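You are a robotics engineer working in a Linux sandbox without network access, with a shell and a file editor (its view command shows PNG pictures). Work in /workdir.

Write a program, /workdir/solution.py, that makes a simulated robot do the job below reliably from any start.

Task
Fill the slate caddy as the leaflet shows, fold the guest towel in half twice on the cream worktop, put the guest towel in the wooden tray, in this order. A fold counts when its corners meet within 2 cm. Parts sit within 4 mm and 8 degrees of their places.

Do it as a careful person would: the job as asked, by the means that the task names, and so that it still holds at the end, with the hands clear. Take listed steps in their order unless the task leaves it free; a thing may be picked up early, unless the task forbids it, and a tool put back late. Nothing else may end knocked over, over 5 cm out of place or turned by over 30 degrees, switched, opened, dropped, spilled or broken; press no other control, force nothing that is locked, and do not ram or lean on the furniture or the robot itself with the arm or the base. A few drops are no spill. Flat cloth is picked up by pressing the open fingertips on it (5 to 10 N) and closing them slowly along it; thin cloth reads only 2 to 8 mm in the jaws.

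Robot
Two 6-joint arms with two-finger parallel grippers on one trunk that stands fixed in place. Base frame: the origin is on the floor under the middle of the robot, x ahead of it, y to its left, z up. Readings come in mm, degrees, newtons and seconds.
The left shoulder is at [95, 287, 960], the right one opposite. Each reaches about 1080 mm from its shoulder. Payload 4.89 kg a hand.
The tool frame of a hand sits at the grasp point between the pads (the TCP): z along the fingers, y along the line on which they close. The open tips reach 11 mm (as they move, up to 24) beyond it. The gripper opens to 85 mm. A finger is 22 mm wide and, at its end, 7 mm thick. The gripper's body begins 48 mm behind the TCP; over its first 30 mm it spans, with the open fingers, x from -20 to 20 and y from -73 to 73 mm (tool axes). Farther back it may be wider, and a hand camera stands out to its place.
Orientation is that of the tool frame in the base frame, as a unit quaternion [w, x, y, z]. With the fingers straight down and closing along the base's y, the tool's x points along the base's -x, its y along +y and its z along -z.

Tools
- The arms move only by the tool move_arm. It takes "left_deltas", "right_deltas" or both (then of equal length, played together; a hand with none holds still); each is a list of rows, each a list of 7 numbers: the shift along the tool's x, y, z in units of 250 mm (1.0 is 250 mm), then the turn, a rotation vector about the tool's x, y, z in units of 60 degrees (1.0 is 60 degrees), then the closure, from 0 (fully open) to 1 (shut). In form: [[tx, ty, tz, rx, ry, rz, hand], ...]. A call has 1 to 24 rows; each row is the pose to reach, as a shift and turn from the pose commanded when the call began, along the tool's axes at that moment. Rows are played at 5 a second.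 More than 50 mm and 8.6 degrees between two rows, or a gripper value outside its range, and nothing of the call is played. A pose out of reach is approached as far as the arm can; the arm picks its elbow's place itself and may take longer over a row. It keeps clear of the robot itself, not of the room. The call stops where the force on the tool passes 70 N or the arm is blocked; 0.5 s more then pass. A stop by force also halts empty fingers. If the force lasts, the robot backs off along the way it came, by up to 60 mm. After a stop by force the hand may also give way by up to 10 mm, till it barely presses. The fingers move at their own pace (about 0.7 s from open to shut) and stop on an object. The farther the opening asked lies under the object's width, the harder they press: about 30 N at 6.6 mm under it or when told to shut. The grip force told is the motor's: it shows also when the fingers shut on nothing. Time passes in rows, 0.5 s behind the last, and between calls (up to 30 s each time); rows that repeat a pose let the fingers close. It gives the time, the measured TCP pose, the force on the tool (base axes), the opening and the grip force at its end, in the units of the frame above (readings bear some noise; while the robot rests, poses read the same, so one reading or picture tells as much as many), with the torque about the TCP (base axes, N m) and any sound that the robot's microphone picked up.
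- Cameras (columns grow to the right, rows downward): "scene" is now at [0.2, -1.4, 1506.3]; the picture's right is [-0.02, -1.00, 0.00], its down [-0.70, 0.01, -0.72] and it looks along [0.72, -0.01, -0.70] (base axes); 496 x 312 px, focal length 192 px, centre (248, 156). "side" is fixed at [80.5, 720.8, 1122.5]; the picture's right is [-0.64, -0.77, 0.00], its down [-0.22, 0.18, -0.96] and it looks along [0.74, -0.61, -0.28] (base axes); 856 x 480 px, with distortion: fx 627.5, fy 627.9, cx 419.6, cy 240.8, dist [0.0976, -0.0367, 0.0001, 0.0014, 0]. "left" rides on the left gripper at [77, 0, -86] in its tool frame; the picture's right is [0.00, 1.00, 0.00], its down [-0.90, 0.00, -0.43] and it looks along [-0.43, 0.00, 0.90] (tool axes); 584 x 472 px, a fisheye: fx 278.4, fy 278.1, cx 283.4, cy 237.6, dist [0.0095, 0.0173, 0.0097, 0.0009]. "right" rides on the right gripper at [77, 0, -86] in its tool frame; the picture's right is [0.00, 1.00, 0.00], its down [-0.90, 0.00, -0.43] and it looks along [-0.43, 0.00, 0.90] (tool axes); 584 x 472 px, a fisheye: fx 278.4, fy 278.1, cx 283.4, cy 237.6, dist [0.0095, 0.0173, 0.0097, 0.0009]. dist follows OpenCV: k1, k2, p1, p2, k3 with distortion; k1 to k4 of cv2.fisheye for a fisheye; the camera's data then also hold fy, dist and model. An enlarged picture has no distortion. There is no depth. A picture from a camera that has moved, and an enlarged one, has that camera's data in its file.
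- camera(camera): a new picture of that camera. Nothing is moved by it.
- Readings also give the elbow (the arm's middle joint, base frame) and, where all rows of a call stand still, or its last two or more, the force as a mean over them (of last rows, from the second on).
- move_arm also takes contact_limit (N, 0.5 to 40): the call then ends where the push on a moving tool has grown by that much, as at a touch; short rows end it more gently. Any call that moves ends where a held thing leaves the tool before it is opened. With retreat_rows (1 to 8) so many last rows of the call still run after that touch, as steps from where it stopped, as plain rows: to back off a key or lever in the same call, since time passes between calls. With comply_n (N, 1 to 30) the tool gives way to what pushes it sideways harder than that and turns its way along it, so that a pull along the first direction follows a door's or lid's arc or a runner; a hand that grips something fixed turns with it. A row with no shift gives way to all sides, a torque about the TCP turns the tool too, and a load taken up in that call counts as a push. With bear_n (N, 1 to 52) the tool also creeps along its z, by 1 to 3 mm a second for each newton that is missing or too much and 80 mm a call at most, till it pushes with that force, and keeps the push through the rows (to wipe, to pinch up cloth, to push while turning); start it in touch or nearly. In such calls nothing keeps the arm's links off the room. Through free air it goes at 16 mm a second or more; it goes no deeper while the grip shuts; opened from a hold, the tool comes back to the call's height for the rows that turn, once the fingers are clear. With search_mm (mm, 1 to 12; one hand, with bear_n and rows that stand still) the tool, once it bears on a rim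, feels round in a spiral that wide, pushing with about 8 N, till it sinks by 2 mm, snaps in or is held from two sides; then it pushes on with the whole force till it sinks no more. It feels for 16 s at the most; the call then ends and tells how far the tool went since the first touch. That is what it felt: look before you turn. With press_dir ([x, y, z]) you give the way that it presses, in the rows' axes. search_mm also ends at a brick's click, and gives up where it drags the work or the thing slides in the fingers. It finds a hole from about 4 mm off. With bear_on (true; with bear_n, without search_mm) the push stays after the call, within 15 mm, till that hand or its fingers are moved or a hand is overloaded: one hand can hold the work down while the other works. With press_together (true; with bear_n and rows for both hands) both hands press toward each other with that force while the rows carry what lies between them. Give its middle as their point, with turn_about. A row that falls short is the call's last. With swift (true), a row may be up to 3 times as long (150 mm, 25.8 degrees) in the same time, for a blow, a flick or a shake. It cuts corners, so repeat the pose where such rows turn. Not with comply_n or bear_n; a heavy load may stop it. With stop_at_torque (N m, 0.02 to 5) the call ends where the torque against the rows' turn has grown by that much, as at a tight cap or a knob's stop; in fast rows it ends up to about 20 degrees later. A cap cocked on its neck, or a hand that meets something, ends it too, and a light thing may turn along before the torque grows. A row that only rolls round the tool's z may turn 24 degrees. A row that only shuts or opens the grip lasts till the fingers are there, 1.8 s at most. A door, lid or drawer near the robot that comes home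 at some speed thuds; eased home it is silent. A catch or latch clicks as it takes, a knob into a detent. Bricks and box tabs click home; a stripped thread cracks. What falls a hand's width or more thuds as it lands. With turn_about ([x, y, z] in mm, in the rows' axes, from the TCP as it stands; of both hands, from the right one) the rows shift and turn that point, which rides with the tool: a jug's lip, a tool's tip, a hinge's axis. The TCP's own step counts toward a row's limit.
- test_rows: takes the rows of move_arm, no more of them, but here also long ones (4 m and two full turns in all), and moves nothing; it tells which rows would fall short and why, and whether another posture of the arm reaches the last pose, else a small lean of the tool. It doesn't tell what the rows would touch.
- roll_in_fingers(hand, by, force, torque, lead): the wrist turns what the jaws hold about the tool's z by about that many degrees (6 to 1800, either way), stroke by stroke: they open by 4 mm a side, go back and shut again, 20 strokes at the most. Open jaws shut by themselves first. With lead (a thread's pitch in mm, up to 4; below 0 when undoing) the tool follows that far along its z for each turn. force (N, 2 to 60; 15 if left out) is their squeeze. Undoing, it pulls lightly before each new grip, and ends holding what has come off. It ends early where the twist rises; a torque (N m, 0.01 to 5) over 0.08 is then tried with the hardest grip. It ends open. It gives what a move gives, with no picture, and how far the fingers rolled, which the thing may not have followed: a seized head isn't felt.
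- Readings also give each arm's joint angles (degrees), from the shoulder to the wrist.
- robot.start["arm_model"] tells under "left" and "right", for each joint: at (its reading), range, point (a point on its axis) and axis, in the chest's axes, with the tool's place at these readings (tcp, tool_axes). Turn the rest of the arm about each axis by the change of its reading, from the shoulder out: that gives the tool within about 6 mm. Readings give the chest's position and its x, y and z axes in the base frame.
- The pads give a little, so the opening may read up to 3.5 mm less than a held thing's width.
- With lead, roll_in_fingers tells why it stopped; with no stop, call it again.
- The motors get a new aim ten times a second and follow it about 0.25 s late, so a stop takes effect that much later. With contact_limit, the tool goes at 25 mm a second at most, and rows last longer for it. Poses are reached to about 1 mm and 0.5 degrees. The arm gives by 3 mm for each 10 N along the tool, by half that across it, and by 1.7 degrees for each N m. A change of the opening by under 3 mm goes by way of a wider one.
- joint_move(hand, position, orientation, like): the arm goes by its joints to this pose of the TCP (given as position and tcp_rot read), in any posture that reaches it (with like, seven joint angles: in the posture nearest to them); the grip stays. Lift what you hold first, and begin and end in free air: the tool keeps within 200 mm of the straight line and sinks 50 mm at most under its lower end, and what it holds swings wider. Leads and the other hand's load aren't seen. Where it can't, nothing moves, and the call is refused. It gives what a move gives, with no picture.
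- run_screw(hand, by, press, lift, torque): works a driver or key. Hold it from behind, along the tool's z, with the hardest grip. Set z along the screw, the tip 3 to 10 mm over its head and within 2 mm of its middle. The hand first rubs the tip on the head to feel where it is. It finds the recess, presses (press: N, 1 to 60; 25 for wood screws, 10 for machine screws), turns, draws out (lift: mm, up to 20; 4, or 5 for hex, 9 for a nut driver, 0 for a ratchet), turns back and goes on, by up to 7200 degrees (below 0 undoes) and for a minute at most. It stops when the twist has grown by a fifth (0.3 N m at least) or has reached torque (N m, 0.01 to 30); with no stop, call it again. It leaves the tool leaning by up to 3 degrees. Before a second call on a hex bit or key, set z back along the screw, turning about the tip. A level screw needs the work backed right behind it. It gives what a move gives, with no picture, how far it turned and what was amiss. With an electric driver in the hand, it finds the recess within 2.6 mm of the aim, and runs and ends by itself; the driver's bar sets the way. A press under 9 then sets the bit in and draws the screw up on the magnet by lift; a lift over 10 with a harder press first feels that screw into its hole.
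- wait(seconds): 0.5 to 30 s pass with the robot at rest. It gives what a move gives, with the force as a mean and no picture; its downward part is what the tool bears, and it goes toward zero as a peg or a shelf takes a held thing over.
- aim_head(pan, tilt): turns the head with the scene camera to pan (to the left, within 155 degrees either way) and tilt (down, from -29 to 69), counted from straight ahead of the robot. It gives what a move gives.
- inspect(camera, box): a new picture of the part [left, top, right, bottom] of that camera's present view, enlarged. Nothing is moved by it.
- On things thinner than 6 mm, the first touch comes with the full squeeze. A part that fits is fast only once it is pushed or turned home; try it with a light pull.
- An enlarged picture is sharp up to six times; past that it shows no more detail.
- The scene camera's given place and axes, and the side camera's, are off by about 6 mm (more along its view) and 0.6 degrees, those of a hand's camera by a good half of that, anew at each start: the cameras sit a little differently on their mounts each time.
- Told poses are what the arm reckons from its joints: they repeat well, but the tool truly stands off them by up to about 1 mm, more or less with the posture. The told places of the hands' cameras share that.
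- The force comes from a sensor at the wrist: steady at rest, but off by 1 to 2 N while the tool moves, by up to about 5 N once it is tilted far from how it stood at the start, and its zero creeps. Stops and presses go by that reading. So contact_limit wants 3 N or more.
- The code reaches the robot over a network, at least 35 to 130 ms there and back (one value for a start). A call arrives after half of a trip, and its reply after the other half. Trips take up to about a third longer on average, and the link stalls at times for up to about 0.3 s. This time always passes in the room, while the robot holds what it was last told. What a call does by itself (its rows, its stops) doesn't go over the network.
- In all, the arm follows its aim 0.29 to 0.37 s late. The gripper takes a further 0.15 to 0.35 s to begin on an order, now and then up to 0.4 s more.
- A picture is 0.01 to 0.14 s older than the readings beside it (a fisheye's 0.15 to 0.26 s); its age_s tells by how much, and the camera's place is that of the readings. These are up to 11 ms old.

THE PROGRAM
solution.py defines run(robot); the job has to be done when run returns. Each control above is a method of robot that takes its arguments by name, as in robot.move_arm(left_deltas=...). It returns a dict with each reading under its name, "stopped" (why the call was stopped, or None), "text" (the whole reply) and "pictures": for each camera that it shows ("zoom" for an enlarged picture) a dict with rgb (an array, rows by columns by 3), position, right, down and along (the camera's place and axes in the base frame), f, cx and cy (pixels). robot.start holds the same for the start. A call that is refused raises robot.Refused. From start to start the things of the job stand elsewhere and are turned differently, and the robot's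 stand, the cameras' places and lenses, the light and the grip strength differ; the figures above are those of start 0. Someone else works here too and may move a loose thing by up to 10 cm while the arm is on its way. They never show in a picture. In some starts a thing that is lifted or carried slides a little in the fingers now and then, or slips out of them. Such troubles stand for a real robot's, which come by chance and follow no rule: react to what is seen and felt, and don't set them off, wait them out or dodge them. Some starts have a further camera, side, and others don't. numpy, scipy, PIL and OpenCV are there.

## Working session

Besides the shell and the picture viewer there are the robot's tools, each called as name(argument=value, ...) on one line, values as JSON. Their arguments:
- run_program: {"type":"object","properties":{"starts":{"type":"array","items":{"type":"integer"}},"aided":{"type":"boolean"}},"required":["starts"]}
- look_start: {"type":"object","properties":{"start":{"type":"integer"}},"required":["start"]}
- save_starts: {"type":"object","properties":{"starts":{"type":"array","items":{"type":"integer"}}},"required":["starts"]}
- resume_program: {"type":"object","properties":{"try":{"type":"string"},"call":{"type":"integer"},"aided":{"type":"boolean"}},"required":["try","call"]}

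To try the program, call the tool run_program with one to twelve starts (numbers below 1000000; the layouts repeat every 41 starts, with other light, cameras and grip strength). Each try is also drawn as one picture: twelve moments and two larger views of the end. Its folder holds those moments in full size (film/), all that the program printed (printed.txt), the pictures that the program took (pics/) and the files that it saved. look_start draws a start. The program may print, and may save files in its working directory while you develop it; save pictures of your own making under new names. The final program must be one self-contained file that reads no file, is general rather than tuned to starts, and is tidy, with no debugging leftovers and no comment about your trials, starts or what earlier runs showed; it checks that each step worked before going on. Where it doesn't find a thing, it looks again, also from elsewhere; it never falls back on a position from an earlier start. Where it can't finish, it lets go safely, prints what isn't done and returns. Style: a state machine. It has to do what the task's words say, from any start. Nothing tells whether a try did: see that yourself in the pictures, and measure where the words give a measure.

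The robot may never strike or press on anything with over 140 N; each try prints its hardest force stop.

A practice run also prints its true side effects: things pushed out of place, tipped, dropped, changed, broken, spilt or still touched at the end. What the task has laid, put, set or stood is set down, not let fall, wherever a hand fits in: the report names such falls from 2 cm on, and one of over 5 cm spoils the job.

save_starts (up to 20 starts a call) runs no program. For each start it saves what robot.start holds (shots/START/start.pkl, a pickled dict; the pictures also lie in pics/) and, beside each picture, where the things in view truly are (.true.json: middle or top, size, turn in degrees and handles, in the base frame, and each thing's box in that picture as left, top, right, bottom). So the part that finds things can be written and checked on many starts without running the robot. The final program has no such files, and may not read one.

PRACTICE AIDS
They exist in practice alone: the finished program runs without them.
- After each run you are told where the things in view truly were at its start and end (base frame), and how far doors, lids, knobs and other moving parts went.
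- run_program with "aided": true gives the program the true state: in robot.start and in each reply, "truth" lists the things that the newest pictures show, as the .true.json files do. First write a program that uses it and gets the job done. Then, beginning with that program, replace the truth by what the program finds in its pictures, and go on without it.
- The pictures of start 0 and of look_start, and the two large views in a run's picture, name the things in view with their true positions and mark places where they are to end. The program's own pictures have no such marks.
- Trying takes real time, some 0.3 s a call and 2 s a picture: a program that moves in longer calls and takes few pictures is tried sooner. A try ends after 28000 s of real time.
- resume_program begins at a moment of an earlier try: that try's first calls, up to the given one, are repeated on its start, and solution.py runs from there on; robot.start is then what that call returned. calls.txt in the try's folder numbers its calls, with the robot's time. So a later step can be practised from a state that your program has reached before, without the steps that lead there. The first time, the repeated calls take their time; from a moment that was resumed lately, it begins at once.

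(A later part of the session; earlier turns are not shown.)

```bash
cd /workdir; cat dev/c_shapes.py dev/d_find.py
```

```text
# ----------------------------------------------------------------------------
# Shapes, and fitting them to the edges in pictures
# ----------------------------------------------------------------------------

def stroke(a, b, spacing=2.5):
    """Points along a straight edge, each followed by the edge's direction."""
    a, b = np.array(a, float), np.array(b, float)
    count = int(np.clip(dist(a, b) / spacing, 2, 40))
    points = a + (b - a) * np.linspace(0, 1, count + 2)[1:-1, None]
    return np.hstack([points, np.tile(unit(b - a), (count, 1))])


def ring(middle, radius, first=0.0, last=360.0, spacing=3.0):
    """Points along a level arc, each followed by the arc's direction."""
    count = max(2, int(np.radians(last - first) * radius / spacing))
    c, s = heading(first + (last - first) * (np.arange(count) + 0.5) / count)
    return np.column_stack([middle[0] + radius * c, middle[1] + radius * s, np.full(count, middle[2]), -s, c, 0 * c])


def box_edges(size, eye, rounding=0.0, creases=False):
    """The outline of a box with rounded edges that stands on the origin and, with creases, the edges within it."""
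    half, middle = size / 2 - rounding, UP * size[2] / 2
    strokes = []
    for k in range(3):
        i, j = (k + 1) % 3, (k + 2) % 3
        for side_i, side_j in ((-1, -1), (-1, 1), (1, -1), (1, 1)):
            faces = sum(side * (eye - middle)[axis] > half[axis] for side, axis in ((side_i, i), (side_j, j)))
            if faces == 1 or (faces == 2 and creases):
                ends, out = np.zeros((2, 3)), np.zeros(3)
                out[i], out[j] = side_i, side_j
                ends[:] = out * half
                ends[:, k] = -half[k], half[k]
                if faces == 1:
                    sideways = np.cross(ends[1] - ends[0], ends[0] + middle - eye)
                    out = sideways * np.sign(sideways @ out)
                strokes.append(stroke(*(ends + middle + rounding * unit(out))))
    return np.vstack(strokes)


class Thing:
    """A box-like thing. p is the middle of its foot, and the columns of R are its own axes."""

    def __init__(self, name, size, rounding=0.0):
        self.name, self.size, self.rounding = name, np.array(size, float), rounding
        self.p, self.R = None, np.eye(3)

    def world(self, points):
        return np.asarray(points) @ self.R.T + self.p

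    def own(self, points):
        return (np.asarray(points) - self.p) @ self.R

    @property
    def middle(self):
        return self.world([0, 0, self.size[2] / 2])

    @property
    def large(self):
        return self.size.max() > 150

    @property
    def standing(self):
        return self.R[2, 2] > 0.9

    def stances(self):
        """The ways in which it can rest on the table, as its axes."""
        on_side = turn([0, 90, 0])
        return [np.eye(3), on_side, on_side @ spin(90)]

    def rest(self, xy, R):
        """Puts it on the table with these axes and its middle over xy."""
        self.R = R
        self.p = at(xy, TABLE_Z + np.abs(R[2]) @ self.size / 2) - R[:, 2] * self.size[2] / 2

    def room(self, points):
        """How far these points are outside it."""
        beyond = np.abs(self.own(points) - UP * self.size[2] / 2) - self.size / 2
        return np.linalg.norm(np.maximum(beyond, 0), axis=-1) + np.minimum(beyond.max(axis=-1), 0)

    def hides(self, eye, points):
        """Whether it stands between the eye and each point."""
        half = self.size / 2 + 1.5
        start = self.own(eye) - UP * self.size[2] / 2
        way = self.own(points) - self.own(eye) + 1e-9
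        a, b = (-half - start) / way, (half - start) / way
        enter, leave = np.minimum(a, b).max(axis=-1), np.maximum(a, b).min(axis=-1)
        return (enter < leave) & (enter < 1) & (leave > 0)

    def edges(self, eye):
        """The edges that show from this eye, all in its own axes."""
        return box_edges(self.size, eye, self.rounding, creases=True)

    def inside(self):
        """Points that show its colour from all sides, in its own axes."""
        return self.size * np.mgrid[-0.3:0.31:0.6, -0.3:0.31:0.3, 0.3:0.71:0.2].reshape(3, -1).T


class Bottle(Thing):
    RADIUS, FOOT_RADIUS, CAP_RADIUS = 13.7, 13.0, 9.3
    LABEL, SHOULDER, CAP_FOOT = (25.3, 51.6), 61.0, 68.0

    def __init__(self, name):
        super().__init__(name, (2 * self.RADIUS, 2 * self.RADIUS, 81.0))

    def stances(self):
        return super().stances()[:2]

    def room(self, points):
        own = self.own(points)
        beyond = np.stack([np.linalg.norm(own[..., :2], axis=-1) - self.RADIUS,
                           np.abs(own[..., 2] - self.size[2] / 2) - self.size[2] / 2], axis=-1)
        return np.linalg.norm(np.maximum(beyond, 0), axis=-1) + np.minimum(beyond.max(axis=-1), 0)

    def edges(self, eye):
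        facing, top = bearing(eye), self.size[2]
        half = np.degrees(np.arccos(min(1.0, self.RADIUS / np.linalg.norm(eye[:2]))))
        steep = np.degrees(np.arctan2(eye[2] - self.SHOULDER, np.linalg.norm(eye[:2])))
        parts = [ring((0, 0, top), self.CAP_RADIUS)] if steep > 0 else []
        if steep > 83:
            return np.vstack(parts + [ring((0, 0, self.SHOULDER), self.RADIUS)])
        parts += [ring((0, 0, z), radius, facing - half, facing + half) for z, radius in
                  ((0.5, self.FOOT_RADIUS), (self.LABEL[0], self.RADIUS), (self.LABEL[1], self.RADIUS),
                   (self.CAP_FOOT, self.CAP_RADIUS))]
        for sign in (-1, 1):
            side = heading(facing + sign * half) * self.RADIUS
            parts += [stroke(at(side, low), at(side, high)) for low, high in
                      ((2, self.LABEL[0]), (self.LABEL[1], self.SHOULDER))]
            if steep > 55:
                parts.append(ring((0, 0, self.SHOULDER), self.RADIUS, *sorted(facing + sign * np.array([half, 125]))))
        return np.vstack(parts)

    def inside(self):
        return ring((0, 0, 60.0), 12.0, spacing=6.0)[:, :3]


class Caddy(Thing):
    """Its x runs from the round holes to the slots."""

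    HOLES, HOLE_RADIUS = (22.0, -22.0, -66.0, -110.0), 14.6
    SLOTS = ((111.0, 19.5, 31.5), (65.0, 25.5, 47.5))
    FLOOR = 6.0

    def __init__(self):
        super().__init__("caddy", (270.0, 60.0, 26.0))

    def stances(self):
        return [np.eye(3)]

    def edges(self, eye):
        top = self.size[2]
        parts = [box_edges(self.size, eye)] + [ring((x, 0, top), self.HOLE_RADIUS) for x in self.HOLES]
        for x, thick, wide in self.SLOTS:
            corners = [(x + a * thick / 2, b * wide / 2, top) for a, b in ((-1, -1), (1, -1), (1, 1), (-1, 1))]
            parts += [stroke(corners[k - 1], corners[k]) for k in range(4)]
        return np.vstack(parts)


class Tray(Thing):
    FLOOR = 6.0

    def __init__(self):
        super().__init__("tray", (270.0, 190.0, 22.0))

    def stances(self):
        return [np.eye(3)]

    def edges(self, eye):
        rim, foot = box_edges(self.size, eye, 3.0), box_edges(self.size, eye, 5.5)
        return np.vstack([rim[rim[:, 2] > 15], foot[foot[:, 2] < 6]])


class Leaflet(Thing):
    """A sheet that leans back, with a dark strip that shows the filled caddy from above."""

    STRIP, RINGS = ((-9.0, 30.0), (-193.0, 71.0)), (-116.0, -86.0, -56.0, -26.0)

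    def __init__(self):
        super().__init__("leaflet", (193.0, 420.0, 265.0))

    def on_sheet(self, y, height):
        back, up = heading(62.0)
        return np.stack(np.broadcast_arrays(height * back - self.size[0] / 2, y, height * up), axis=-1)

    def stances(self):
        return [np.eye(3)]

    def room(self, points):
        return np.maximum(super().room(points), (self.own(points) - self.on_sheet(0, 0)) @ turn([0, -62, 0])[:, 2])

    def edges(self, eye):
        parts = []
        for (left, low), (right, high) in (self.STRIP, ((210.0, 5.0), (-210.0, 305.0))):
            corners = self.on_sheet(np.array([left, right, right, left]), np.array([low, low, high, high]))
            parts += [stroke(corners[k - 1], corners[k]) for k in range(4)]
        return np.vstack(parts)

    def inside(self):
        return self.on_sheet(np.array([-15.0, -71.0, -131.0, -187.0])[:, None], np.array([36.0, 65.0])).reshape(-1, 3)


class Worktop(Thing):
    """Only its front edge is measured."""

    def __init__(self):
        super().__init__("worktop", (700.0, 1400.0, 30.0))

    @property
    def front(self):
        return self.p[0] - self.size[0] / 2

    def put_front(self, x):
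        self.p = np.array([x + self.size[0] / 2, 0.0, TABLE_Z - self.size[2]])

    def edges(self, eye):
        x, z = -self.size[0] / 2, self.size[2]
        return np.vstack([stroke((x, y, z), (x, y + 250, z)) for y in (-500, -250, 0, 250)])


class Limbs:
    """An arm as something that hides things."""

    def __init__(self, hand, pose):
        self.p, self.radii = limbs(hand, pose) or (np.zeros((0, 3)), np.zeros(0))

    def hides(self, eye, points):
        balls, ways = self.p - eye, points - eye
        lengths = np.linalg.norm(ways, axis=1, keepdims=True)
        depths = np.clip(ways / lengths @ balls.T, 0, lengths)
        misses = np.sum(balls ** 2, axis=1) - 2 * depths * (ways / lengths @ balls.T) + depths ** 2
        return np.any((misses < self.radii ** 2) & (np.linalg.norm(balls, axis=1) > self.radii + 15), axis=1)


def normals(view, points, directions):
    """The normals of these edges in the picture, and how little each is foreshortened."""
    along = view.project(points + 0.5 * directions) - view.project(points - 0.5 * directions)
    lengths = np.linalg.norm(along, axis=1) + 1e-9
    return along[:, ::-1] * (-1, 1) / lengths[:, None], lengths / lengths.max()


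def doubled(vectors):
    x, y = vectors.T
    return np.column_stack([x * x - y * y, 2 * x * y])


def hidden(view, points, thing, others):
    """Which of these points of the thing lie behind something else."""
    screens = [other for other in [*others, *view.screens] if other is not thing and other.p is not None]
    return np.any([np.zeros(len(points), bool)] + [screen.hides(view.origin, points) for screen in screens], axis=0)


class Match:
    """The picture's edges that lie within reach (pixels) of a thing's edges."""

    def __init__(self, view, thing, reach, others=()):
        self.view, self.thing = view, thing
        edges = thing.edges(thing.own(view.origin))
        points = thing.world(edges[:, :3])
        pixels = view.project(points)
        open_to_view = view.shows(pixels) & ~hidden(view, points, thing, others)
        self.normals, self.lengths = normals(view, points, edges[:, 3:] @ thing.R.T)
        self.share_in_view = self.lengths[open_to_view].sum() / self.lengths.sum()
        self.points, pixels, self.normals, self.lengths = (
            values[open_to_view] for values in (edges[:, :3], pixels, self.normals, self.lengths))
        steps = np.arange(-reach - 1.5, reach + 1.51, 0.5)
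        sideways = self.normals[:, None, ::-1] * (1, -1)
        profiles = sum(view.sample(pixels[:, None] + steps[:, None] * self.normals[:, None] + k * sideways)
                       for k in (-1.5, 0, 1.5)) / 3
        slopes = np.linalg.norm(profiles[:, 4:] - profiles[:, :-4], axis=2) / (np.linalg.norm(profiles[:, 2:-2], axis=2).mean(axis=1, keepdims=True) + 30)
        peaks = (slopes[:, 1:-1] >= slopes[:, :-2]) & (slopes[:, 1:-1] >= slopes[:, 2:])
        steps = steps[3:-3]
        best = np.argmax(peaks * np.sqrt(slopes[:, 1:-1]) * np.exp(-0.5 * (steps / reach) ** 2), axis=1)
        rows = np.arange(len(best))
        before, peak, after = (slopes[rows, best + k] for k in range(3))
        offsets = steps[best] + 0.25 * (before - after) / np.minimum(before - 2 * peak + after, -1e-6)
        self.weights = self.lengths * peaks[rows, best] * np.clip((peak - 0.015) / 0.06, 0, 1)
        self.targets = pixels + np.where(self.weights > 0, offsets, 0)[:, None] * self.normals

    def misfit(self):
        return np.sum((self.view.project(self.thing.world(self.points)) - self.targets) * self.normals, axis=1)

    def support(self):
        """The share of the edges in view that the picture bears out."""
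        seen = self.view.sample(self.view.project(self.thing.world(self.points)), self.view.edge_field)
        borne_out = np.clip(np.sum(seen * doubled(self.normals), axis=1) / 0.5, -0.3, 1.0)
        return float(borne_out @ self.lengths / max(self.lengths.sum(), 10.0))


def fit(pairs, place, spread, reaches=(5.0, 3.0, 2.0, 1.5), others=()):
    """Finds the numbers x for which place(x) lays the things of the (view, thing) pairs on their edges.

    spread tells how large each number is expected to be. Returns the matches.
    """
    spread = np.asarray(spread, float)
    x = np.zeros(len(spread))

    def misfit(values):
        place(values)
        return np.concatenate([match.misfit() for match in matches])

    for reach in reaches:
        place(x)
        matches = [Match(view, thing, reach, others) for view, thing in pairs]
        strength = np.concatenate([match.weights for match in matches])
        now = misfit(x)
        slopes = np.column_stack([(misfit(x + 0.01 * step) - now) / 0.01 for step in np.diag(spread)])
        change = np.zeros(len(x))
        for tolerance in reach * np.array([1.0, 0.7, 0.5, 0.35, 0.3, 0.3]):
            weights = strength / (1 + ((now + slopes @ change) / tolerance) ** 2) ** 2
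            change = -np.linalg.solve((slopes.T * weights) @ slopes + np.eye(len(x)),
                                      (slopes.T * weights) @ now + x / spread)
        x = x + change * spread
    place(x)
    return matches


def slider(thing):
    """A function that slides the thing from where it rests now by (x, y, turn)."""
    middle, R = thing.middle[:2], thing.R
    return lambda x: thing.rest(middle + x[:2], spin(x[2]) @ R)


# ----------------------------------------------------------------------------
# Finding things
# ----------------------------------------------------------------------------

SURE, LIKELY = 0.78, 0.6


def grown(mask, pixels):
    disc = cv2.getStructuringElement(cv2.MORPH_ELLIPSE, (2 * abs(pixels) + 1,) * 2)
    return (cv2.dilate if pixels > 0 else cv2.erode)(mask.astype(np.uint8), disc) > 0


def patches(mask, join=2):
    """The pixels (column, row) of each patch in a mask, the largest first."""
    labels, count = ndimage.label(grown(mask, join))
    sizes = np.bincount(labels[mask], minlength=count + 1)
    return [np.argwhere((labels == k) & mask)[:, ::-1] for k in np.argsort(-sizes)[:12] if k and sizes[k]]


def covered(view, things):
    """The pixels within the outlines of these things."""
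    mask = np.zeros(view.rgb.shape[:2], np.uint8)
    for thing in things:
        outline = view.project(thing.world(thing.edges(thing.own(view.origin))[:, :3]))
        cv2.fillConvexPoly(mask, cv2.convexHull(np.clip(outline, -2000, 4000).astype(np.int32)), 1)
    return grown(mask, 3)


def hints(view, thing, others):
    """Patches of pixels that hint at the thing's place: its colour or, for the soap, corners on the bare worktop."""
    known = [other for other in others if other is not thing and other.p is not None]
    colour = view.coloured(thing.name) & view.work_area
    if thing.name != "soap":
        colour &= ~covered(view, [other for other in known if TINTS[other.name] == TINTS[thing.name]])
        return patches(grown(grown(colour, -1), 1), join=3 if thing.large else 5)[:8]
    field = view.edge_field * (grown(grown(colour, 1), -3) & ~covered(view, known))[..., None]
    strength = np.linalg.norm(field, axis=2, keepdims=True)
    radius = 14 / view.grain(view.on_level(view.middle, TABLE_Z + 40))
    corners = (cv2.GaussianBlur(strength ** 2, (0, 0), radius)
               - np.linalg.norm(cv2.GaussianBlur(field * strength, (0, 0), radius), axis=2))
    peaks = np.argwhere((corners == ndimage.maximum_filter(corners, int(3 * radius))) & (corners > 0.01))
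    return [peak[None, ::-1] for peak in sorted(peaks, key=lambda peak: -corners[tuple(peak)])[:8]]


def search(view, field, colour, thing, spot, turns, step):
    """Tries the thing at these orientations all round a spot. Returns the best (score, xy, axes) for each."""
    shifts = np.mgrid[-42:43:step, -42:43:step, 0:1].reshape(3, -1).T[:, None]
    guesses = []
    for R in turns:
        thing.rest(spot, R)
        thing.rest(2 * spot - thing.world(thing.inside()).mean(axis=0)[:2], R)
        edges = thing.edges(thing.own(view.origin))
        edges = edges[::max(1, len(edges) // 50)]
        points = thing.world(edges[:, :3])
        ways, lengths = normals(view, points, edges[:, 3:] @ R.T)
        scores = np.sum(view.sample(view.project(points + shifts), field) * doubled(ways), axis=2) @ lengths
        filled = view.sample(view.project(thing.world(thing.inside()) + shifts), colour).mean(axis=1)
        scores *= np.minimum(filled + 0.2, 0.7) / (0.7 * lengths.sum())
        guesses.append((scores.max(), (thing.middle + shifts[scores.argmax(), 0])[:2], R))
    return sorted(guesses, key=lambda guess: -guess[0])


def likeness(view, thing, others):
    """How much of the thing's inside has its colour, counting what is in view."""
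    points = thing.world(thing.inside())
    pixels = view.project(points)
    open_to_view = view.shows(pixels) & ~hidden(view, points, thing, others)
    colour = view.sample(pixels[open_to_view], view.coloured(thing.name).astype(np.float32))
    return float((colour.sum() + 0.5) / (len(colour) + 1))


def follow(views, thing, others, reaches=(4.0, 2.5, 1.5, 1.5)):
    """Fits the thing from where it is thought to rest. Returns how well the views bear it out, up to 1."""
    twist = 1e-3 if isinstance(thing, Bottle) and thing.standing else 5.0
    matches = fit([(view, thing) for view in views], slider(thing), (5.0, 5.0, twist), reaches, others)
    shares = np.array([match.share_in_view for match in matches])
    marks = [match.support() * min(1.0, 0.2 + likeness(match.view, thing, others) / 0.4) for match in matches]
    return float(shares @ marks / max(shares.sum(), 0.5))


def orientations(thing, stance, spots):
    """The orientations to try; a large thing lies nearly along the spots of its colour."""
    if thing.large:
        _, sides, angle = cv2.minAreaRect(spots)
        angle += 90 * ((sides[1] > sides[0]) != (thing.size[1] > thing.size[0]))
        yaws = [angle + flip + off for flip in (0, 180) for off in np.arange(-6, 7, 1.5) if 100 < max(sides) < 500]
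    elif isinstance(thing, Bottle):
        yaws = [0.0] if stance[2, 2] > 0.9 else np.arange(0, 360, 8)
    else:
        yaws = np.arange(0, 180, 7.5)
    return [spin(yaw) @ stance for yaw in yaws]


def guesses(view, thing, others):
    """Likely places (xy, axes) of the thing, a few for each hint."""
    colour = view.coloured(thing.name).astype(np.float32)
    clues = hints(view, thing, others)
    if thing.p is not None and view.shows(view.project(thing.middle)):
        clues.insert(0, view.project(thing.world(thing.inside())))
    for pixels in clues:
        found = []
        for stance in thing.stances():
            thing.rest((0, 0), stance)
            level = thing.world(thing.inside())[:, 2].mean()
            spots = view.on_level(pixels, level)[:, :2].astype(np.float32)
            spot = np.array(cv2.minAreaRect(spots)[0])
            grain = view.grain(at(spot, level))
            step = max(2.5, 1.5 * grain)
            field = cv2.GaussianBlur(view.edge_field, (0, 0), 0.3 * step / grain)
            best = search(view, field, colour, thing, spot, orientations(thing, stance, spots), step)
            found += [(xy, R) for score, xy, R in best[:12 if thing.large else 4] if score > 0.15]
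        yield found


def find(views, thing, others):
    """Seeks the thing all over the views and leaves it at the best place. Returns how sure that is, up to 1."""
    best, sure = (0.0, thing.p, thing.R), 0.0
    for view in views:
        _, thing.p, thing.R = best
        for places in guesses(view, thing, others):
            for xy, R in places:
                thing.rest(xy, R)
                trust = follow(views, thing, others)
                merit = trust * (1.0 if thing.standing else 0.85)
                if merit > best[0]:
                    best, sure = (merit, thing.p, thing.R), trust
            if sure > 0.85:
                break
    _, thing.p, thing.R = best
    return sure


def track(views, thing, others):
    """Fits the thing where it was or, if it is not there, seeks it. Returns how sure its place is."""
    before = thing.p, thing.R
    trust = follow(views, thing, others) if thing.p is not None else 0.0
    if trust < SURE:
        thing.p, thing.R = before
        trust = find(views, thing, others)
    if trust < LIKELY:
        thing.p, thing.R = before
    return trust


def worktop_area(view):
    """The corners of the part of the worktop that is within the work area."""
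    grid = np.mgrid[500:1000:2, WORK_AREA[0, 1]:WORK_AREA[1, 1]:2, TABLE_Z:TABLE_Z + 1][..., 0].transpose(1, 2, 0)
    pixels = view.project(grid)
    bare = view.shows(pixels) & (view.sample(pixels, view.coloured("worktop").astype(np.float32)) > 0.5)
    cells = patches(grown(grown(bare, -3), 3), join=0)
    if not cells or len(cells[0]) < 40000:
        raise Trouble("the worktop is not in view")
    x, y = grid[cells[0][:, 1], cells[0][:, 0], :2].T
    return np.array([[np.percentile(x, 1.5) - 5, y.min()], [WORK_AREA[1, 0], y.max()]])


def mosaic(pictures):
    """Joins enlarged pictures that were taken from one place."""
    scale = np.array([pictures[0]["f"] / picture["f"] for picture in pictures])
    corners = -scale[:, None] * [(picture["cx"], picture["cy"]) for picture in pictures]
    sizes = scale[:, None] * [picture["rgb"].shape[1::-1] for picture in pictures]
    low = corners.min(axis=0)
    size = np.floor((corners + sizes).max(axis=0) - low).astype(int)
    rgb = np.zeros((size[1], size[0], 3), np.uint8)
    for picture, k, corner in zip(pictures, scale, corners):
        shift = corner - low + (k - 1) / 2
        cv2.warpAffine(picture["rgb"], np.array([[k, 0, shift[0]], [0, k, shift[1]]]), tuple(size), rgb,
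                       cv2.INTER_NEAREST if k == 1 and not np.any(shift % 1) else cv2.INTER_LINEAR, cv2.BORDER_TRANSPARENT)
    return dict(pictures[0], rgb=rgb, cx=-low[0], cy=-low[1])


class Eyes:
    """Takes pictures as views."""

    def __init__(self, robot, arms):
        self.robot, self.arms = robot, arms
        self.cameras = {name: Camera() for name in ("scene", *HANDS)}
        self.wide, self.area = None, WORK_AREA

    def view(self, camera, picture):
        screens = [Limbs(hand, self.arms.measured(hand)) for hand in HANDS]
        return View(self.cameras[camera], picture, screens, self.area)

    def hand(self, hand):
        return self.view(hand, self.robot.camera(camera=hand)["pictures"][hand])

    def aim_head(self, pan, tilt):
        self.robot.aim_head(pan=pan, tilt=tilt)
        self.wide = self.view("scene", self.robot.camera(camera="scene")["pictures"]["scene"])

    def enlarge(self, middle, width):
        size = self.wide.size * min(1.0, max(width / self.wide.size[0], 1 / 6))
        low = np.clip(middle - size / 2, 0, self.wide.size - size).astype(int)
        box = [*low.tolist(), *(low + size.astype(int)).tolist()]
        return self.robot.inspect(camera="scene", box=box)["pictures"]["zoom"]

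    def zoom(self, p, width):
        """The head's view of a place, so many mm wide."""
        depth = (p - self.wide.origin) @ self.wide.axes[:, 2]
        return self.view("scene", self.enlarge(self.wide.project(p), width * self.wide.focal[0] / depth))

    def worktop(self):
        """The head's view of the whole work area."""
        width = 0.62 * self.wide.focal[0]
        right, left = (self.wide.project([700.0, y, TABLE_Z + 40]) for y in WORK_AREA[:, 1])
        row = self.wide.project([830.0, 0.0, TABLE_Z + 20])[1]
        columns = np.linspace(left[0] + width / 2, right[0] - width / 2, int((right[0] - left[0]) / (width - 4)) + 1)
        return self.view("scene", mosaic([self.enlarge(np.array([column, row]), width) for column in columns]))
```

```bash
cd /workdir; cat dev/f_grip.py dev/g_caddy.py dev/x_log.py dev/r_caddy.py dev/mk.sh
```

```text
# ----------------------------------------------------------------------------
# Choosing how to hold a part
# ----------------------------------------------------------------------------

HOVER = 85.0
TRAVEL_Z = 925.0


def hand_points(pose):
    """Points on the outside of the fingers, the gripper's body and its camera."""
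    half = pose.gap / 2
    points = [(a * wide, side * (half + b * thick), z)
              for z, wide, thick in ((tip_length(pose.gap), 11, 7), (8, 11, 8), (-4, 11, 10), (-16, 11, 16),
                                     (-30, 14, 26), (-48, 20, 33))
              for a in (-1, 0, 1) for b in (0, 0.5, 1) for side in (-1, 1)]
    points += [(x, y, z) for x in (-20, 20) for y in range(-60, 61, 20) for z in (-48, -75)]
    points += [(*(42 * heading(angle)), z) for angle in range(0, 360, 30) for z in (-90, -130, -170)]
    points += [CAMERA_ON_HAND + (x, y, z) for x in (-20, 0, 20) for y in (-20, 0, 20) for z in (-20, 8)]
    return np.array(points) @ pose.R.T + pose.p


def room_for(pose, things):
    """The least distance from the hand to the worktop and to these things."""
    points = hand_points(pose)
    return min([points[:, 2].min() - TABLE_Z] + [thing.room(points).min() for thing in things])


class Grip:
    """How a part lies in the hand: its foot p and its axes R in the tool's frame."""

    def __init__(self, part, height, pitch, flat=False):
        self.R = (spin(90 * flat) @ turn([0, pitch, 0]) @ FINGERS_DOWN).T
        self.p = -self.R @ (UP * height)
        self.width = part.size[0 if flat else 1]

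    def hand_pose(self, hand, p, R):
        """The pose at which the hand holds the part with its foot at p and with the axes R."""
        tool = R @ self.R.T
        pose = Pose.from_matrix(p - tool @ self.p, tool, min(self.width + 17, FULL_OPENING))
        return pose.but(yaw=unwound(hand, pose.p, pose.yaw))

    def carry(self, part, pose):
        part.p, part.R = pose.p + pose.R @ self.p, pose.R @ self.R


def like_axes(part, R):
    """The axes that leave the part looking as it does with R."""
    return [R @ spin(twist) for twist in range(0, 360, 15 if isinstance(part, Bottle) else 180)]


def best_axes(hand, grip, p, choices, things):
    """Of these axes for a part at p, those at which the hand is most at ease: (cost, axes)."""
    best = (np.inf, None)
    for R in choices:
        pose = grip.hand_pose(hand, p, R)
        cost = np.linalg.norm(pose.lean) / 8 + (abs(pose.yaw - outward(hand, pose.p)) / 100) ** 2
        if cost < best[0] and abs(pose.R[2, 1]) < 0.05 and reachable(hand, pose, pose.moved(UP * HOVER)):
            room = min(room_for(pose.moved(UP * rise), things) for rise in (0, 20, 40))
            cost += max(0.0, 9 - room) ** 2 / 8
            if room > 2.5 and cost < best[0]:
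                best = (cost, R)
    return best


def plan_grip(hand, part, goal, goal_choices, things, flat=False):
    """The best way to take the part to the goal: (cost, grip, its axes here, its axes there)."""
    best = (np.inf, None, None, None)
    high, low = min(part.size[2] - 8, 56.0), min(part.size[2] - 16, 48.0)
    for pitch in sorted(range(-90, 91, 5), key=abs):
        for height in (high, low):
            extra = 0.5 * (height == low)
            if abs(pitch) / 8 + extra >= best[0]:
                continue
            grip = Grip(part, height, pitch, flat)
            there, goal_axes = best_axes(hand, grip, goal, goal_choices, things)
            if there + extra < best[0]:
                here, axes = best_axes(hand, grip, part.p, like_axes(part, part.R), things)
                if here + there + extra < best[0]:
                    best = (here + there + extra, grip, axes, goal_axes)
    return best


# ----------------------------------------------------------------------------
# States: surveying the worktop and filling the caddy
# ----------------------------------------------------------------------------

PARK = {"left": Pose([300, 740, 1060], 50), "right": Pose([330, -660, 1060], -30)}
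FILLER = "left"


class Scene:
    """What is known of the things, and the means to learn more and to move."""

    def __init__(self, robot):
        self.robot, self.arms = robot, Arms(robot)
        self.eyes = Eyes(robot, self.arms)
        self.caddy, self.tray, self.leaflet, self.worktop = Caddy(), Tray(), Leaflet(), Worktop()
        self.parts = [Thing("dental kit", (18, 30, 85), 0.5), Thing("soap", (24, 46, 60), 1.5),
                      *map(Bottle, ("shower gel", "lotion", "conditioner", "shampoo"))]
        self.seated = []

    def things(self, *but):
        """The rigid things whose places are known."""
        return [thing for thing in (self.caddy, self.tray, self.leaflet, *self.parts)
                if thing.p is not None and thing not in but]

    def seat(self, part):
        """Where the part's foot belongs."""
        places = [x for x, _, _ in Caddy.SLOTS] + list(Caddy.HOLES)
        return self.caddy.world([places[self.parts.index(part)], 0, Caddy.FLOOR])

    def settle_seated(self):
        for part in self.seated:
            part.p, part.R = self.seat(part), self.caddy.R

    def track_caddy(self, views):
        trust = track(views, self.caddy, self.things())
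        self.settle_seated()
        return trust

    def travel(self, goals, z=TRAVEL_Z, **options):
        """Moves hands to their goals over the tops of the things, and lets them come to rest."""
        ways = {}
        for hand, goal in goals.items():
            now = self.arms.aim[hand]
            ways[hand] = [within_reach(hand, pose.lifted(max(pose.p[2], z))) for pose in (now, goal)] + [goal]
        if self.arms.move(ways, hold=2, **options):
            raise Trouble("a hand was stopped on its way")

    def park(self, *hands):
        self.travel({hand: PARK[hand].but(gap=self.arms.aim[hand].gap) for hand in hands or HANDS}, z=1000)


class Survey(Scene):
    def survey(self):
        """Finds the caddy and the tray with the head."""
        self.park()
        self.eyes.aim_head(pan=0, tilt=42)
        view = self.eyes.worktop()
        self.eyes.area = worktop_area(view)
        for thing in (self.caddy, self.tray):
            trust = find([view], thing, self.things())
            note('coarse',thing.name,trust,S.err(thing)) #dev
            if trust < 0.35:
                thing.p = None
                self.look_around(thing)
        return self.calibrate_hands

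    def look_around(self, thing):
        """Seeks a thing with the hands' cameras, from one place after another."""
        for hand, x, y, yaw in (("left", 760, 480, 0), ("left", 760, 220, 0), ("right", 760, -60, 0),
                                ("right", 760, -360, 0), ("left", 800, 330, 70), ("left", 800, 400, -70)):
            self.park(*(other for other in HANDS if other != hand))
            self.travel({hand: within_reach(hand, Pose([x, y, 1000], yaw))})
            before = thing.p, thing.R
            trust = find([self.eyes.hand(hand)], thing, self.things())
            note('look_around',thing.name,trust,S.err(thing)) #dev
            if trust > SURE:
                return
            thing.p, thing.R = before
        thing.p = None
        raise Trouble(f"the {thing.name} is nowhere to be seen")

    def calibrate_hands(self):
        """Learns how each hand's camera sits from several views of the caddy or the tray."""
        targets = {"left": self.caddy, "right": self.tray}
        views = {hand: [] for hand in HANDS}
        for dx, dy, z, yaw in ((-10, 0, 1000, 0), (-20, -30, 910, -80), (-10, 0, 930, 0), (-20, 30, 910, 80)):
            self.travel({hand: within_reach(hand, Pose(at(thing.middle[:2] + (dx, dy), z), yaw))
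                         for hand, thing in targets.items()}, z=z)
            for hand, thing in targets.items():
                views[hand].append(self.eyes.hand(hand))
                if len(views[hand]) == 1:
                    find(views[hand], thing, self.things())
        for hand, thing in targets.items():
            camera, slide = self.eyes.cameras[hand], slider(thing)

            def place(x):
                slide(x[:3])
                camera.error = x[3:]

            matches = fit([(view, thing) for view in views[hand]], place, [4, 4, 1] + [4] * 3 + [0.4] * 3,
                          (12, 7, 4, 2, 1.5, 1.5))
            note('cal',hand,camera.error,[m.support() for m in matches],S.err(thing)) #dev
            if min(match.support() for match in matches) < LIKELY:
                camera.error = np.zeros(6)
                return self.survey
        self.measure_front(views["left"][:1] + views["right"])
        return self.calibrate_head

    def measure_front(self, views):
        """Finds the worktop's front edge, which shows against the floor from above."""
        def support(x):
            self.worktop.put_front(x)
            return sum(Match(view, self.worktop, 1.5).support() for view in views)

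        rough = max(np.arange(-25.0, 60.0, 1.5) + self.eyes.area[0, 0], key=support)
        fit([(view, self.worktop) for view in views], lambda x: self.worktop.put_front(rough + x[0]), [3.0], (2, 1.5))
        self.eyes.area = np.array([[self.worktop.front, self.eyes.area[0, 1]], self.eyes.area[1]])
        note('front',self.worktop.front) #dev

    def calibrate_head(self):
        """Learns how the head's camera sits from what the hands have measured."""
        self.park()
        view, camera = self.eyes.worktop(), self.eyes.cameras["scene"]
        known = (self.caddy, self.tray)
        places = [(thing.p, thing.R) for thing in known]
        for thing in known:
            find([view], thing, [])
        seen = view.project(np.vstack([thing.world(thing.inside()) for thing in known]))
        for thing, place in zip(known, places):
            thing.p, thing.R = place
        points, spread = np.vstack([thing.world(thing.inside()) for thing in known]), np.repeat([7.0, 0.6], 3)

        def misfit(x):
            camera.error = x
            return np.r_[(view.project(points) - seen).ravel() / 4, x / spread]

        rough = least_squares(misfit, np.zeros(6)).x
        matches = fit([(view, thing) for thing in (*known, self.worktop)],
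                      lambda x: setattr(camera, "error", rough + x), spread, (6, 4, 2, 1.5, 1.5))
        note('cal head',camera.error,[m.support() for m in matches]) #dev
        if min(match.support() for match in matches[:2]) < LIKELY:
            camera.error = np.zeros(6)
            return self.survey
        self.read_leaflet(view)
        self.note_parts(view)
        return self.choose_part

    def read_leaflet(self, view):
        """Puts the bottles in the order that the leaflet's strip shows, counted from the slots."""
        if find([view], self.leaflet, self.things()) < 0.4:
            self.look_around(self.leaflet)
        close = self.eyes.zoom(self.leaflet.world(self.leaflet.on_sheet(-60, 80)), 420)
        trust = track([close], self.leaflet, self.things())
        around = 7.5 * heading(np.arange(0, 360, 20))
        rings = [self.leaflet.world(self.leaflet.on_sheet(y + around[0], 50.5 + around[1])) for y in Leaflet.RINGS]
        tints = [unit(close.sample(close.project(points), close.tints)[:, :2].mean(axis=0)) for points in rings]
        self.parts[2:] = max(permutations(self.parts[2:]), key=lambda order: sum(
            unit(TINTS[part.name]) @ tint for part, tint in zip(order, tints)))
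        note('leaflet',trust,S.err(self.leaflet),[p.name for p in self.parts[2:]],[unit(TINTS[p.name])@t for p,t in zip(self.parts[2:],tints)]) #dev

    def note_parts(self, view):
        """Updates the places of the parts that are not in the caddy; the pale soap comes last."""
        for part in sorted(self.parts, key=lambda part: part.name == "soap"):
            if part not in self.seated:
                trust = track([view], part, self.things())
                note(' part',part.name,trust,S.err(part)) #dev
                if trust < LIKELY:
                    part.p = None


class Filling(Survey):
    grip = None

    @property
    def part(self):
        """The part whose turn it is."""
        return next((part for part in self.parts if part not in self.seated), None)

    def take_stock(self):
        """Looks over the whole worktop again."""
        self.park()
        view = self.eyes.worktop()
        if self.track_caddy([view]) < LIKELY:
            self.look_around(self.caddy)
        self.note_parts(view)
        return self.choose_part

    def choose_part(self):
        if self.part is None:
            return self.check_caddy
        if self.part.p is None:
            self.look_around(self.part)
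        return self.pick_part

    def plan(self):
        """Chooses the grip, and the goal: the part's seat or, failing that, a spot from which to take it anew."""
        part, others = self.part, self.things(self.part)
        self.goal = None
        cost, self.grip, axes, self.goal_axes = plan_grip(
            FILLER, part, self.seat(part), like_axes(part, self.caddy.R), others)
        if self.grip is None:
            spot = self.free_spot(others)
            ways = [spin(outward(FILLER, spot) + yaw) for yaw in range(0, 360, 30)]
            cost, self.grip, axes, self.goal_axes = min(
                (plan_grip(FILLER, part, spot, ways, others, flat) for flat in (False, True)), key=lambda plan: plan[0])
            self.goal = spot
        if self.grip is None:
            raise Trouble(f"there is no way to take the {part.name}")
        pose = self.grip.hand_pose(FILLER, part.p, axes)
        note('plan',part.name,cost,'spot',self.goal,'lean',pose.lean,'yaw',pose.yaw) #dev
        return pose

    def free_spot(self, things):
        """A spot on the bare worktop, in easy reach and far from the things."""
        (front, _), (_, left) = self.eyes.area
        spots = np.mgrid[front + 70:840:15, 50:left - 80:15, TABLE_Z:TABLE_Z + 1].reshape(3, -1).T
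        view = self.eyes.worktop()
        pixels = patches(view.coloured("towel") & view.work_area)[:1]
        cloth = np.vstack([np.zeros((1, 3))] + [view.on_level(patch[::20], TABLE_Z + 15) for patch in pixels])
        room = np.min([thing.room(spots) for thing in things] + [cdist(spots, cloth).min(axis=1)], axis=0)
        return spots[np.argmax(np.minimum(room, 110) - 0.05 * np.abs(spots[:, 0] - 740))]

    def pick_part(self):
        part, arms = self.part, self.arms
        for _ in range(4):
            pose = self.plan()
            self.travel({FILLER: pose.moved(UP * HOVER)})
            view, planned = self.eyes.hand(FILLER), part.middle
            trust = track([view], part, self.things())
            note('hover',trust,'moved',dist(part.middle,planned),S.err(part)); S.keep('hover '+part.name,view,trust<SURE) #dev
            if trust < LIKELY:
                part.p = None
                return self.take_stock
            if dist(part.middle, planned) < 10:
                pose = self.plan()
                if dist(pose.p[:2], arms.aim[FILLER].p[:2]) < 10 and abs(pose.yaw - arms.aim[FILLER].yaw) < 35:
                    break
        else:
            return self.take_stock
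        arms.move({FILLER: [pose.moved(UP * 70), pose.moved(UP * 58)]})
        if arms.move({FILLER: pose}, contact_limit=4):
            note('pick touched',arms.aim[FILLER].p-pose.p) #dev
            arms.move({FILLER: pose.moved(UP * HOVER)})
            return self.take_stock
        arms.move({FILLER: pose.but(gap=0)})
        note('closed',arms.width(FILLER),arms.force(FILLER),'off',arms.aim[FILLER].p-pose.p) #dev
        if not self.holding():
            arms.move({FILLER: [pose, pose.moved(UP * HOVER)]})
            return self.take_stock
        arms.move({FILLER: [pose.but(gap=0).moved(UP * rise) for rise in (8, HOVER)]}, step=30)
        return self.insert_part if self.goal is None else self.stand_part

    def holding(self):
        return -5 < self.arms.width(FILLER) - self.grip.width < 2.5

    def carried_to(self, p, R):
        return self.grip.hand_pose(FILLER, p, R).but(gap=0)

    def check_grip(self, views):
        """Measures how the part lies between the fingers, where it may have slid and turned."""
        part, grip, pose = self.part, self.grip, self.arms.measured(FILLER)
        p, R = grip.p, grip.R

        def place(x):
            swing = turn([0, x[3], 0])
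            grip.p, grip.R = swing @ p + x[:3], swing @ R
            grip.carry(part, pose)

        matches = fit([(view, part) for view in views], place, (2.0, 0.5, 3.0, 3.0), (6, 4, 2, 1.5, 1.5), self.things())
        note(' in hand',grip.p-p,'pitch',np.degrees(np.arcsin((grip.R@R.T)[0,2])),[m.support() for m in matches],'err',S.err(part)) #dev
        return max(match.support() for match in matches)

    def insert_part(self):
        part, arms, depth = self.part, self.arms, self.caddy.size[2] - Caddy.FLOOR
        axes = self.caddy.R.T @ self.goal_axes

        def above(height):
            return self.carried_to(self.seat(part) + UP * height, self.caddy.R @ axes)

        self.travel({FILLER: within_reach(FILLER, above(100))})
        for height in (depth + 12, depth + 4):
            if not self.holding():
                return self.lost_part
            self.grip.carry(part, arms.measured(FILLER))
            view, seat = self.eyes.hand(FILLER), self.seat(part)
            trust = self.track_caddy([view])
            note('caddy',trust,'moved',dist(seat,self.seat(part)),S.err(self.caddy)); S.keep('insert '+part.name,view,True) #dev
            self.check_grip([view])
            arms.move({FILLER: above(height)}, step=25, hold=2)
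        stopped = arms.move({FILLER: above(-3)}, contact_limit=5)
        self.grip.carry(part, arms.measured(FILLER))
        note('down',bool(stopped),'foot',part.p-self.seat(part),arms.force(FILLER)) #dev
        if part.p[2] - self.seat(part)[2] > 3:
            press = (arms.aim[FILLER].R.T @ -UP).tolist()
            arms.move({FILLER: arms.aim[FILLER]}, rows=3, bear_n=8, search_mm=4, press_dir=press)
            self.grip.carry(part, arms.measured(FILLER))
            note('searched',part.p-self.seat(part),arms.force(FILLER),arms.readings['text'][:300]) #dev
        self.let_go()
        self.seated.append(part)
        self.settle_seated()
        view=self.eyes.hand(FILLER); note('seated?',S.err(part)); S.keep('seated '+part.name,view,True) #dev
        return self.choose_part

    def let_go(self):
        pose = self.arms.aim[FILLER].but(gap=min(self.grip.width + 14, FULL_OPENING))
        self.arms.move({FILLER: pose})
        self.arms.move({FILLER: within_reach(FILLER, pose.moved(UP * HOVER))}, step=30, hold=2)

    def stand_part(self):
        """Stands the part on a free spot, to take it anew."""
        part = self.part
        self.travel({FILLER: self.carried_to(self.goal + UP * 60, self.goal_axes)})
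        if not self.holding():
            return self.lost_part
        self.check_grip([self.eyes.hand(FILLER)])
        self.arms.move({FILLER: self.carried_to(self.goal + UP * 15, self.goal_axes)})
        self.arms.move({FILLER: self.carried_to(self.goal - UP * 8, self.goal_axes)}, contact_limit=4)
        part.rest(self.goal[:2], self.goal_axes)
        self.let_go()
        return self.pick_part

    def lost_part(self):
        note('LOST',self.part.name) #dev
        self.part.p = None
        return self.take_stock

    def check_caddy(self):
        self.park()
        return None

import time, pickle, builtins, traceback
_LOG=open('log.txt','a')
def _f(v):
    if isinstance(v,(float,np.floating)): return f'{v:.2f}' if abs(v)<10 else f'{v:.1f}'
    if isinstance(v,(np.ndarray,list,tuple)): return '['+' '.join(_f(x) for x in v)+']'
    return str(v)
def note(*a): builtins.print(f"[{S.n} {S.r['t']:.0f}s]",*map(_f,a),file=_LOG,flush=True)
TN={'caddy':'slate caddy','tray':'wooden tray','soap':'guest soap'}
class Spy:
    def __init__(s,robot):
        s._r=robot; s.start=robot.start; s.Refused=robot.Refused; s.truth={}; s._note(robot.start); s.n=0; s.t0=time.time(); s.k=0; s.last=None
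    def _note(s,r):
        for t in r.get('truth') or []: s.truth[t['name']]=t
        if 'left_position' in r: s.r=r
        return r
    def __getattr__(s,k):
        f=getattr(s._r,k)
        def g(**a):
            r=s._note(f(**a)); s.n+=1
            if r.get('stopped') and 'changed by as much' not in r['stopped']: note('  STOP',r['stopped'][:200])
            if 'ound' in r.get('text','') and 'sound' in r: note('  SOUND',r.get('sound'))
            return r
        return g
    def err(s,t):
        T=s.truth.get(TN.get(t.name,t.name)) or s.truth.get('mini '+t.name)
        if t.p is None: return 'none'
        if not T: return '@'+_f(t.middle)+('' if t.standing else ' lying')
        return 'e'+_f(t.middle-T['centre']+[0,0,-0.5*(t.size[2]%2 and isinstance(t,Bottle))])+('' if isinstance(t,Bottle) else f" y{wrap(bearing(t.R[:,1])-T['yaw'],180):.1f}")+(f" TILT{T['tilt']}" if T['tilt'] else '')+('' if t.standing else ' lying')
    def keep(s,tag,v,yes=True):
        if not yes: return
        s.k+=1
        d={k:x for k,x in vars(v).items() if k in('rgb','told_origin','told_axes','focal','middle','fisheye','size','area')}
        pickle.dump(dict(tag=tag,view=d,error=v.camera.error,white=v.camera.white,screens=[(x.p,x.radii) for x in v.screens],truth=dict(s.truth),n=s.n,
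            aim={h:vars(s.job.arms.measured(h)) for h in HANDS},things={t.name:(t.p,t.R) for t in s.job.things()}),open(f'v{s.k:03d}.pkl','wb'))
    def own(s): return np.array(s.truth['guest towel']['own_corners'])
    def st(s,tag=''):
        r=s.r; note(tag,*[f"{h[0]} {np.round(r[h+'_position']).astype(int).tolist()} F{r[h+'_force']} w{r[h+'_grip_width']}" for h in HANDS])
    def tw(s,tag=''):
        t=s.truth['guest towel']; note('    towel',tag,np.array(t['own_corners']).astype(int).tolist(),'open',t['lies_open'],'top',t['top_z'])

def run(robot):
    global S
    S=Spy(robot); J=Filling(S); S.job=J
    state=J.survey
    for _ in range(40):
        if not state: break
        try: state=state()
        except Exception: note('EXC',traceback.format_exc()); break
    note('end',time.time()-S.t0)
#!/bin/bash
# mk.sh runner [extra...]: development build
cd /workdir/dev; cat a_base.py b_view.py c_shapes.py d_find.py f_grip.py g_caddy.py $(ls h_*.py i_*.py 2>/dev/null) x_log.py "$@" > ../solution.py; python3 -m py_compile ../solution.py && wc -l ../solution.py
```

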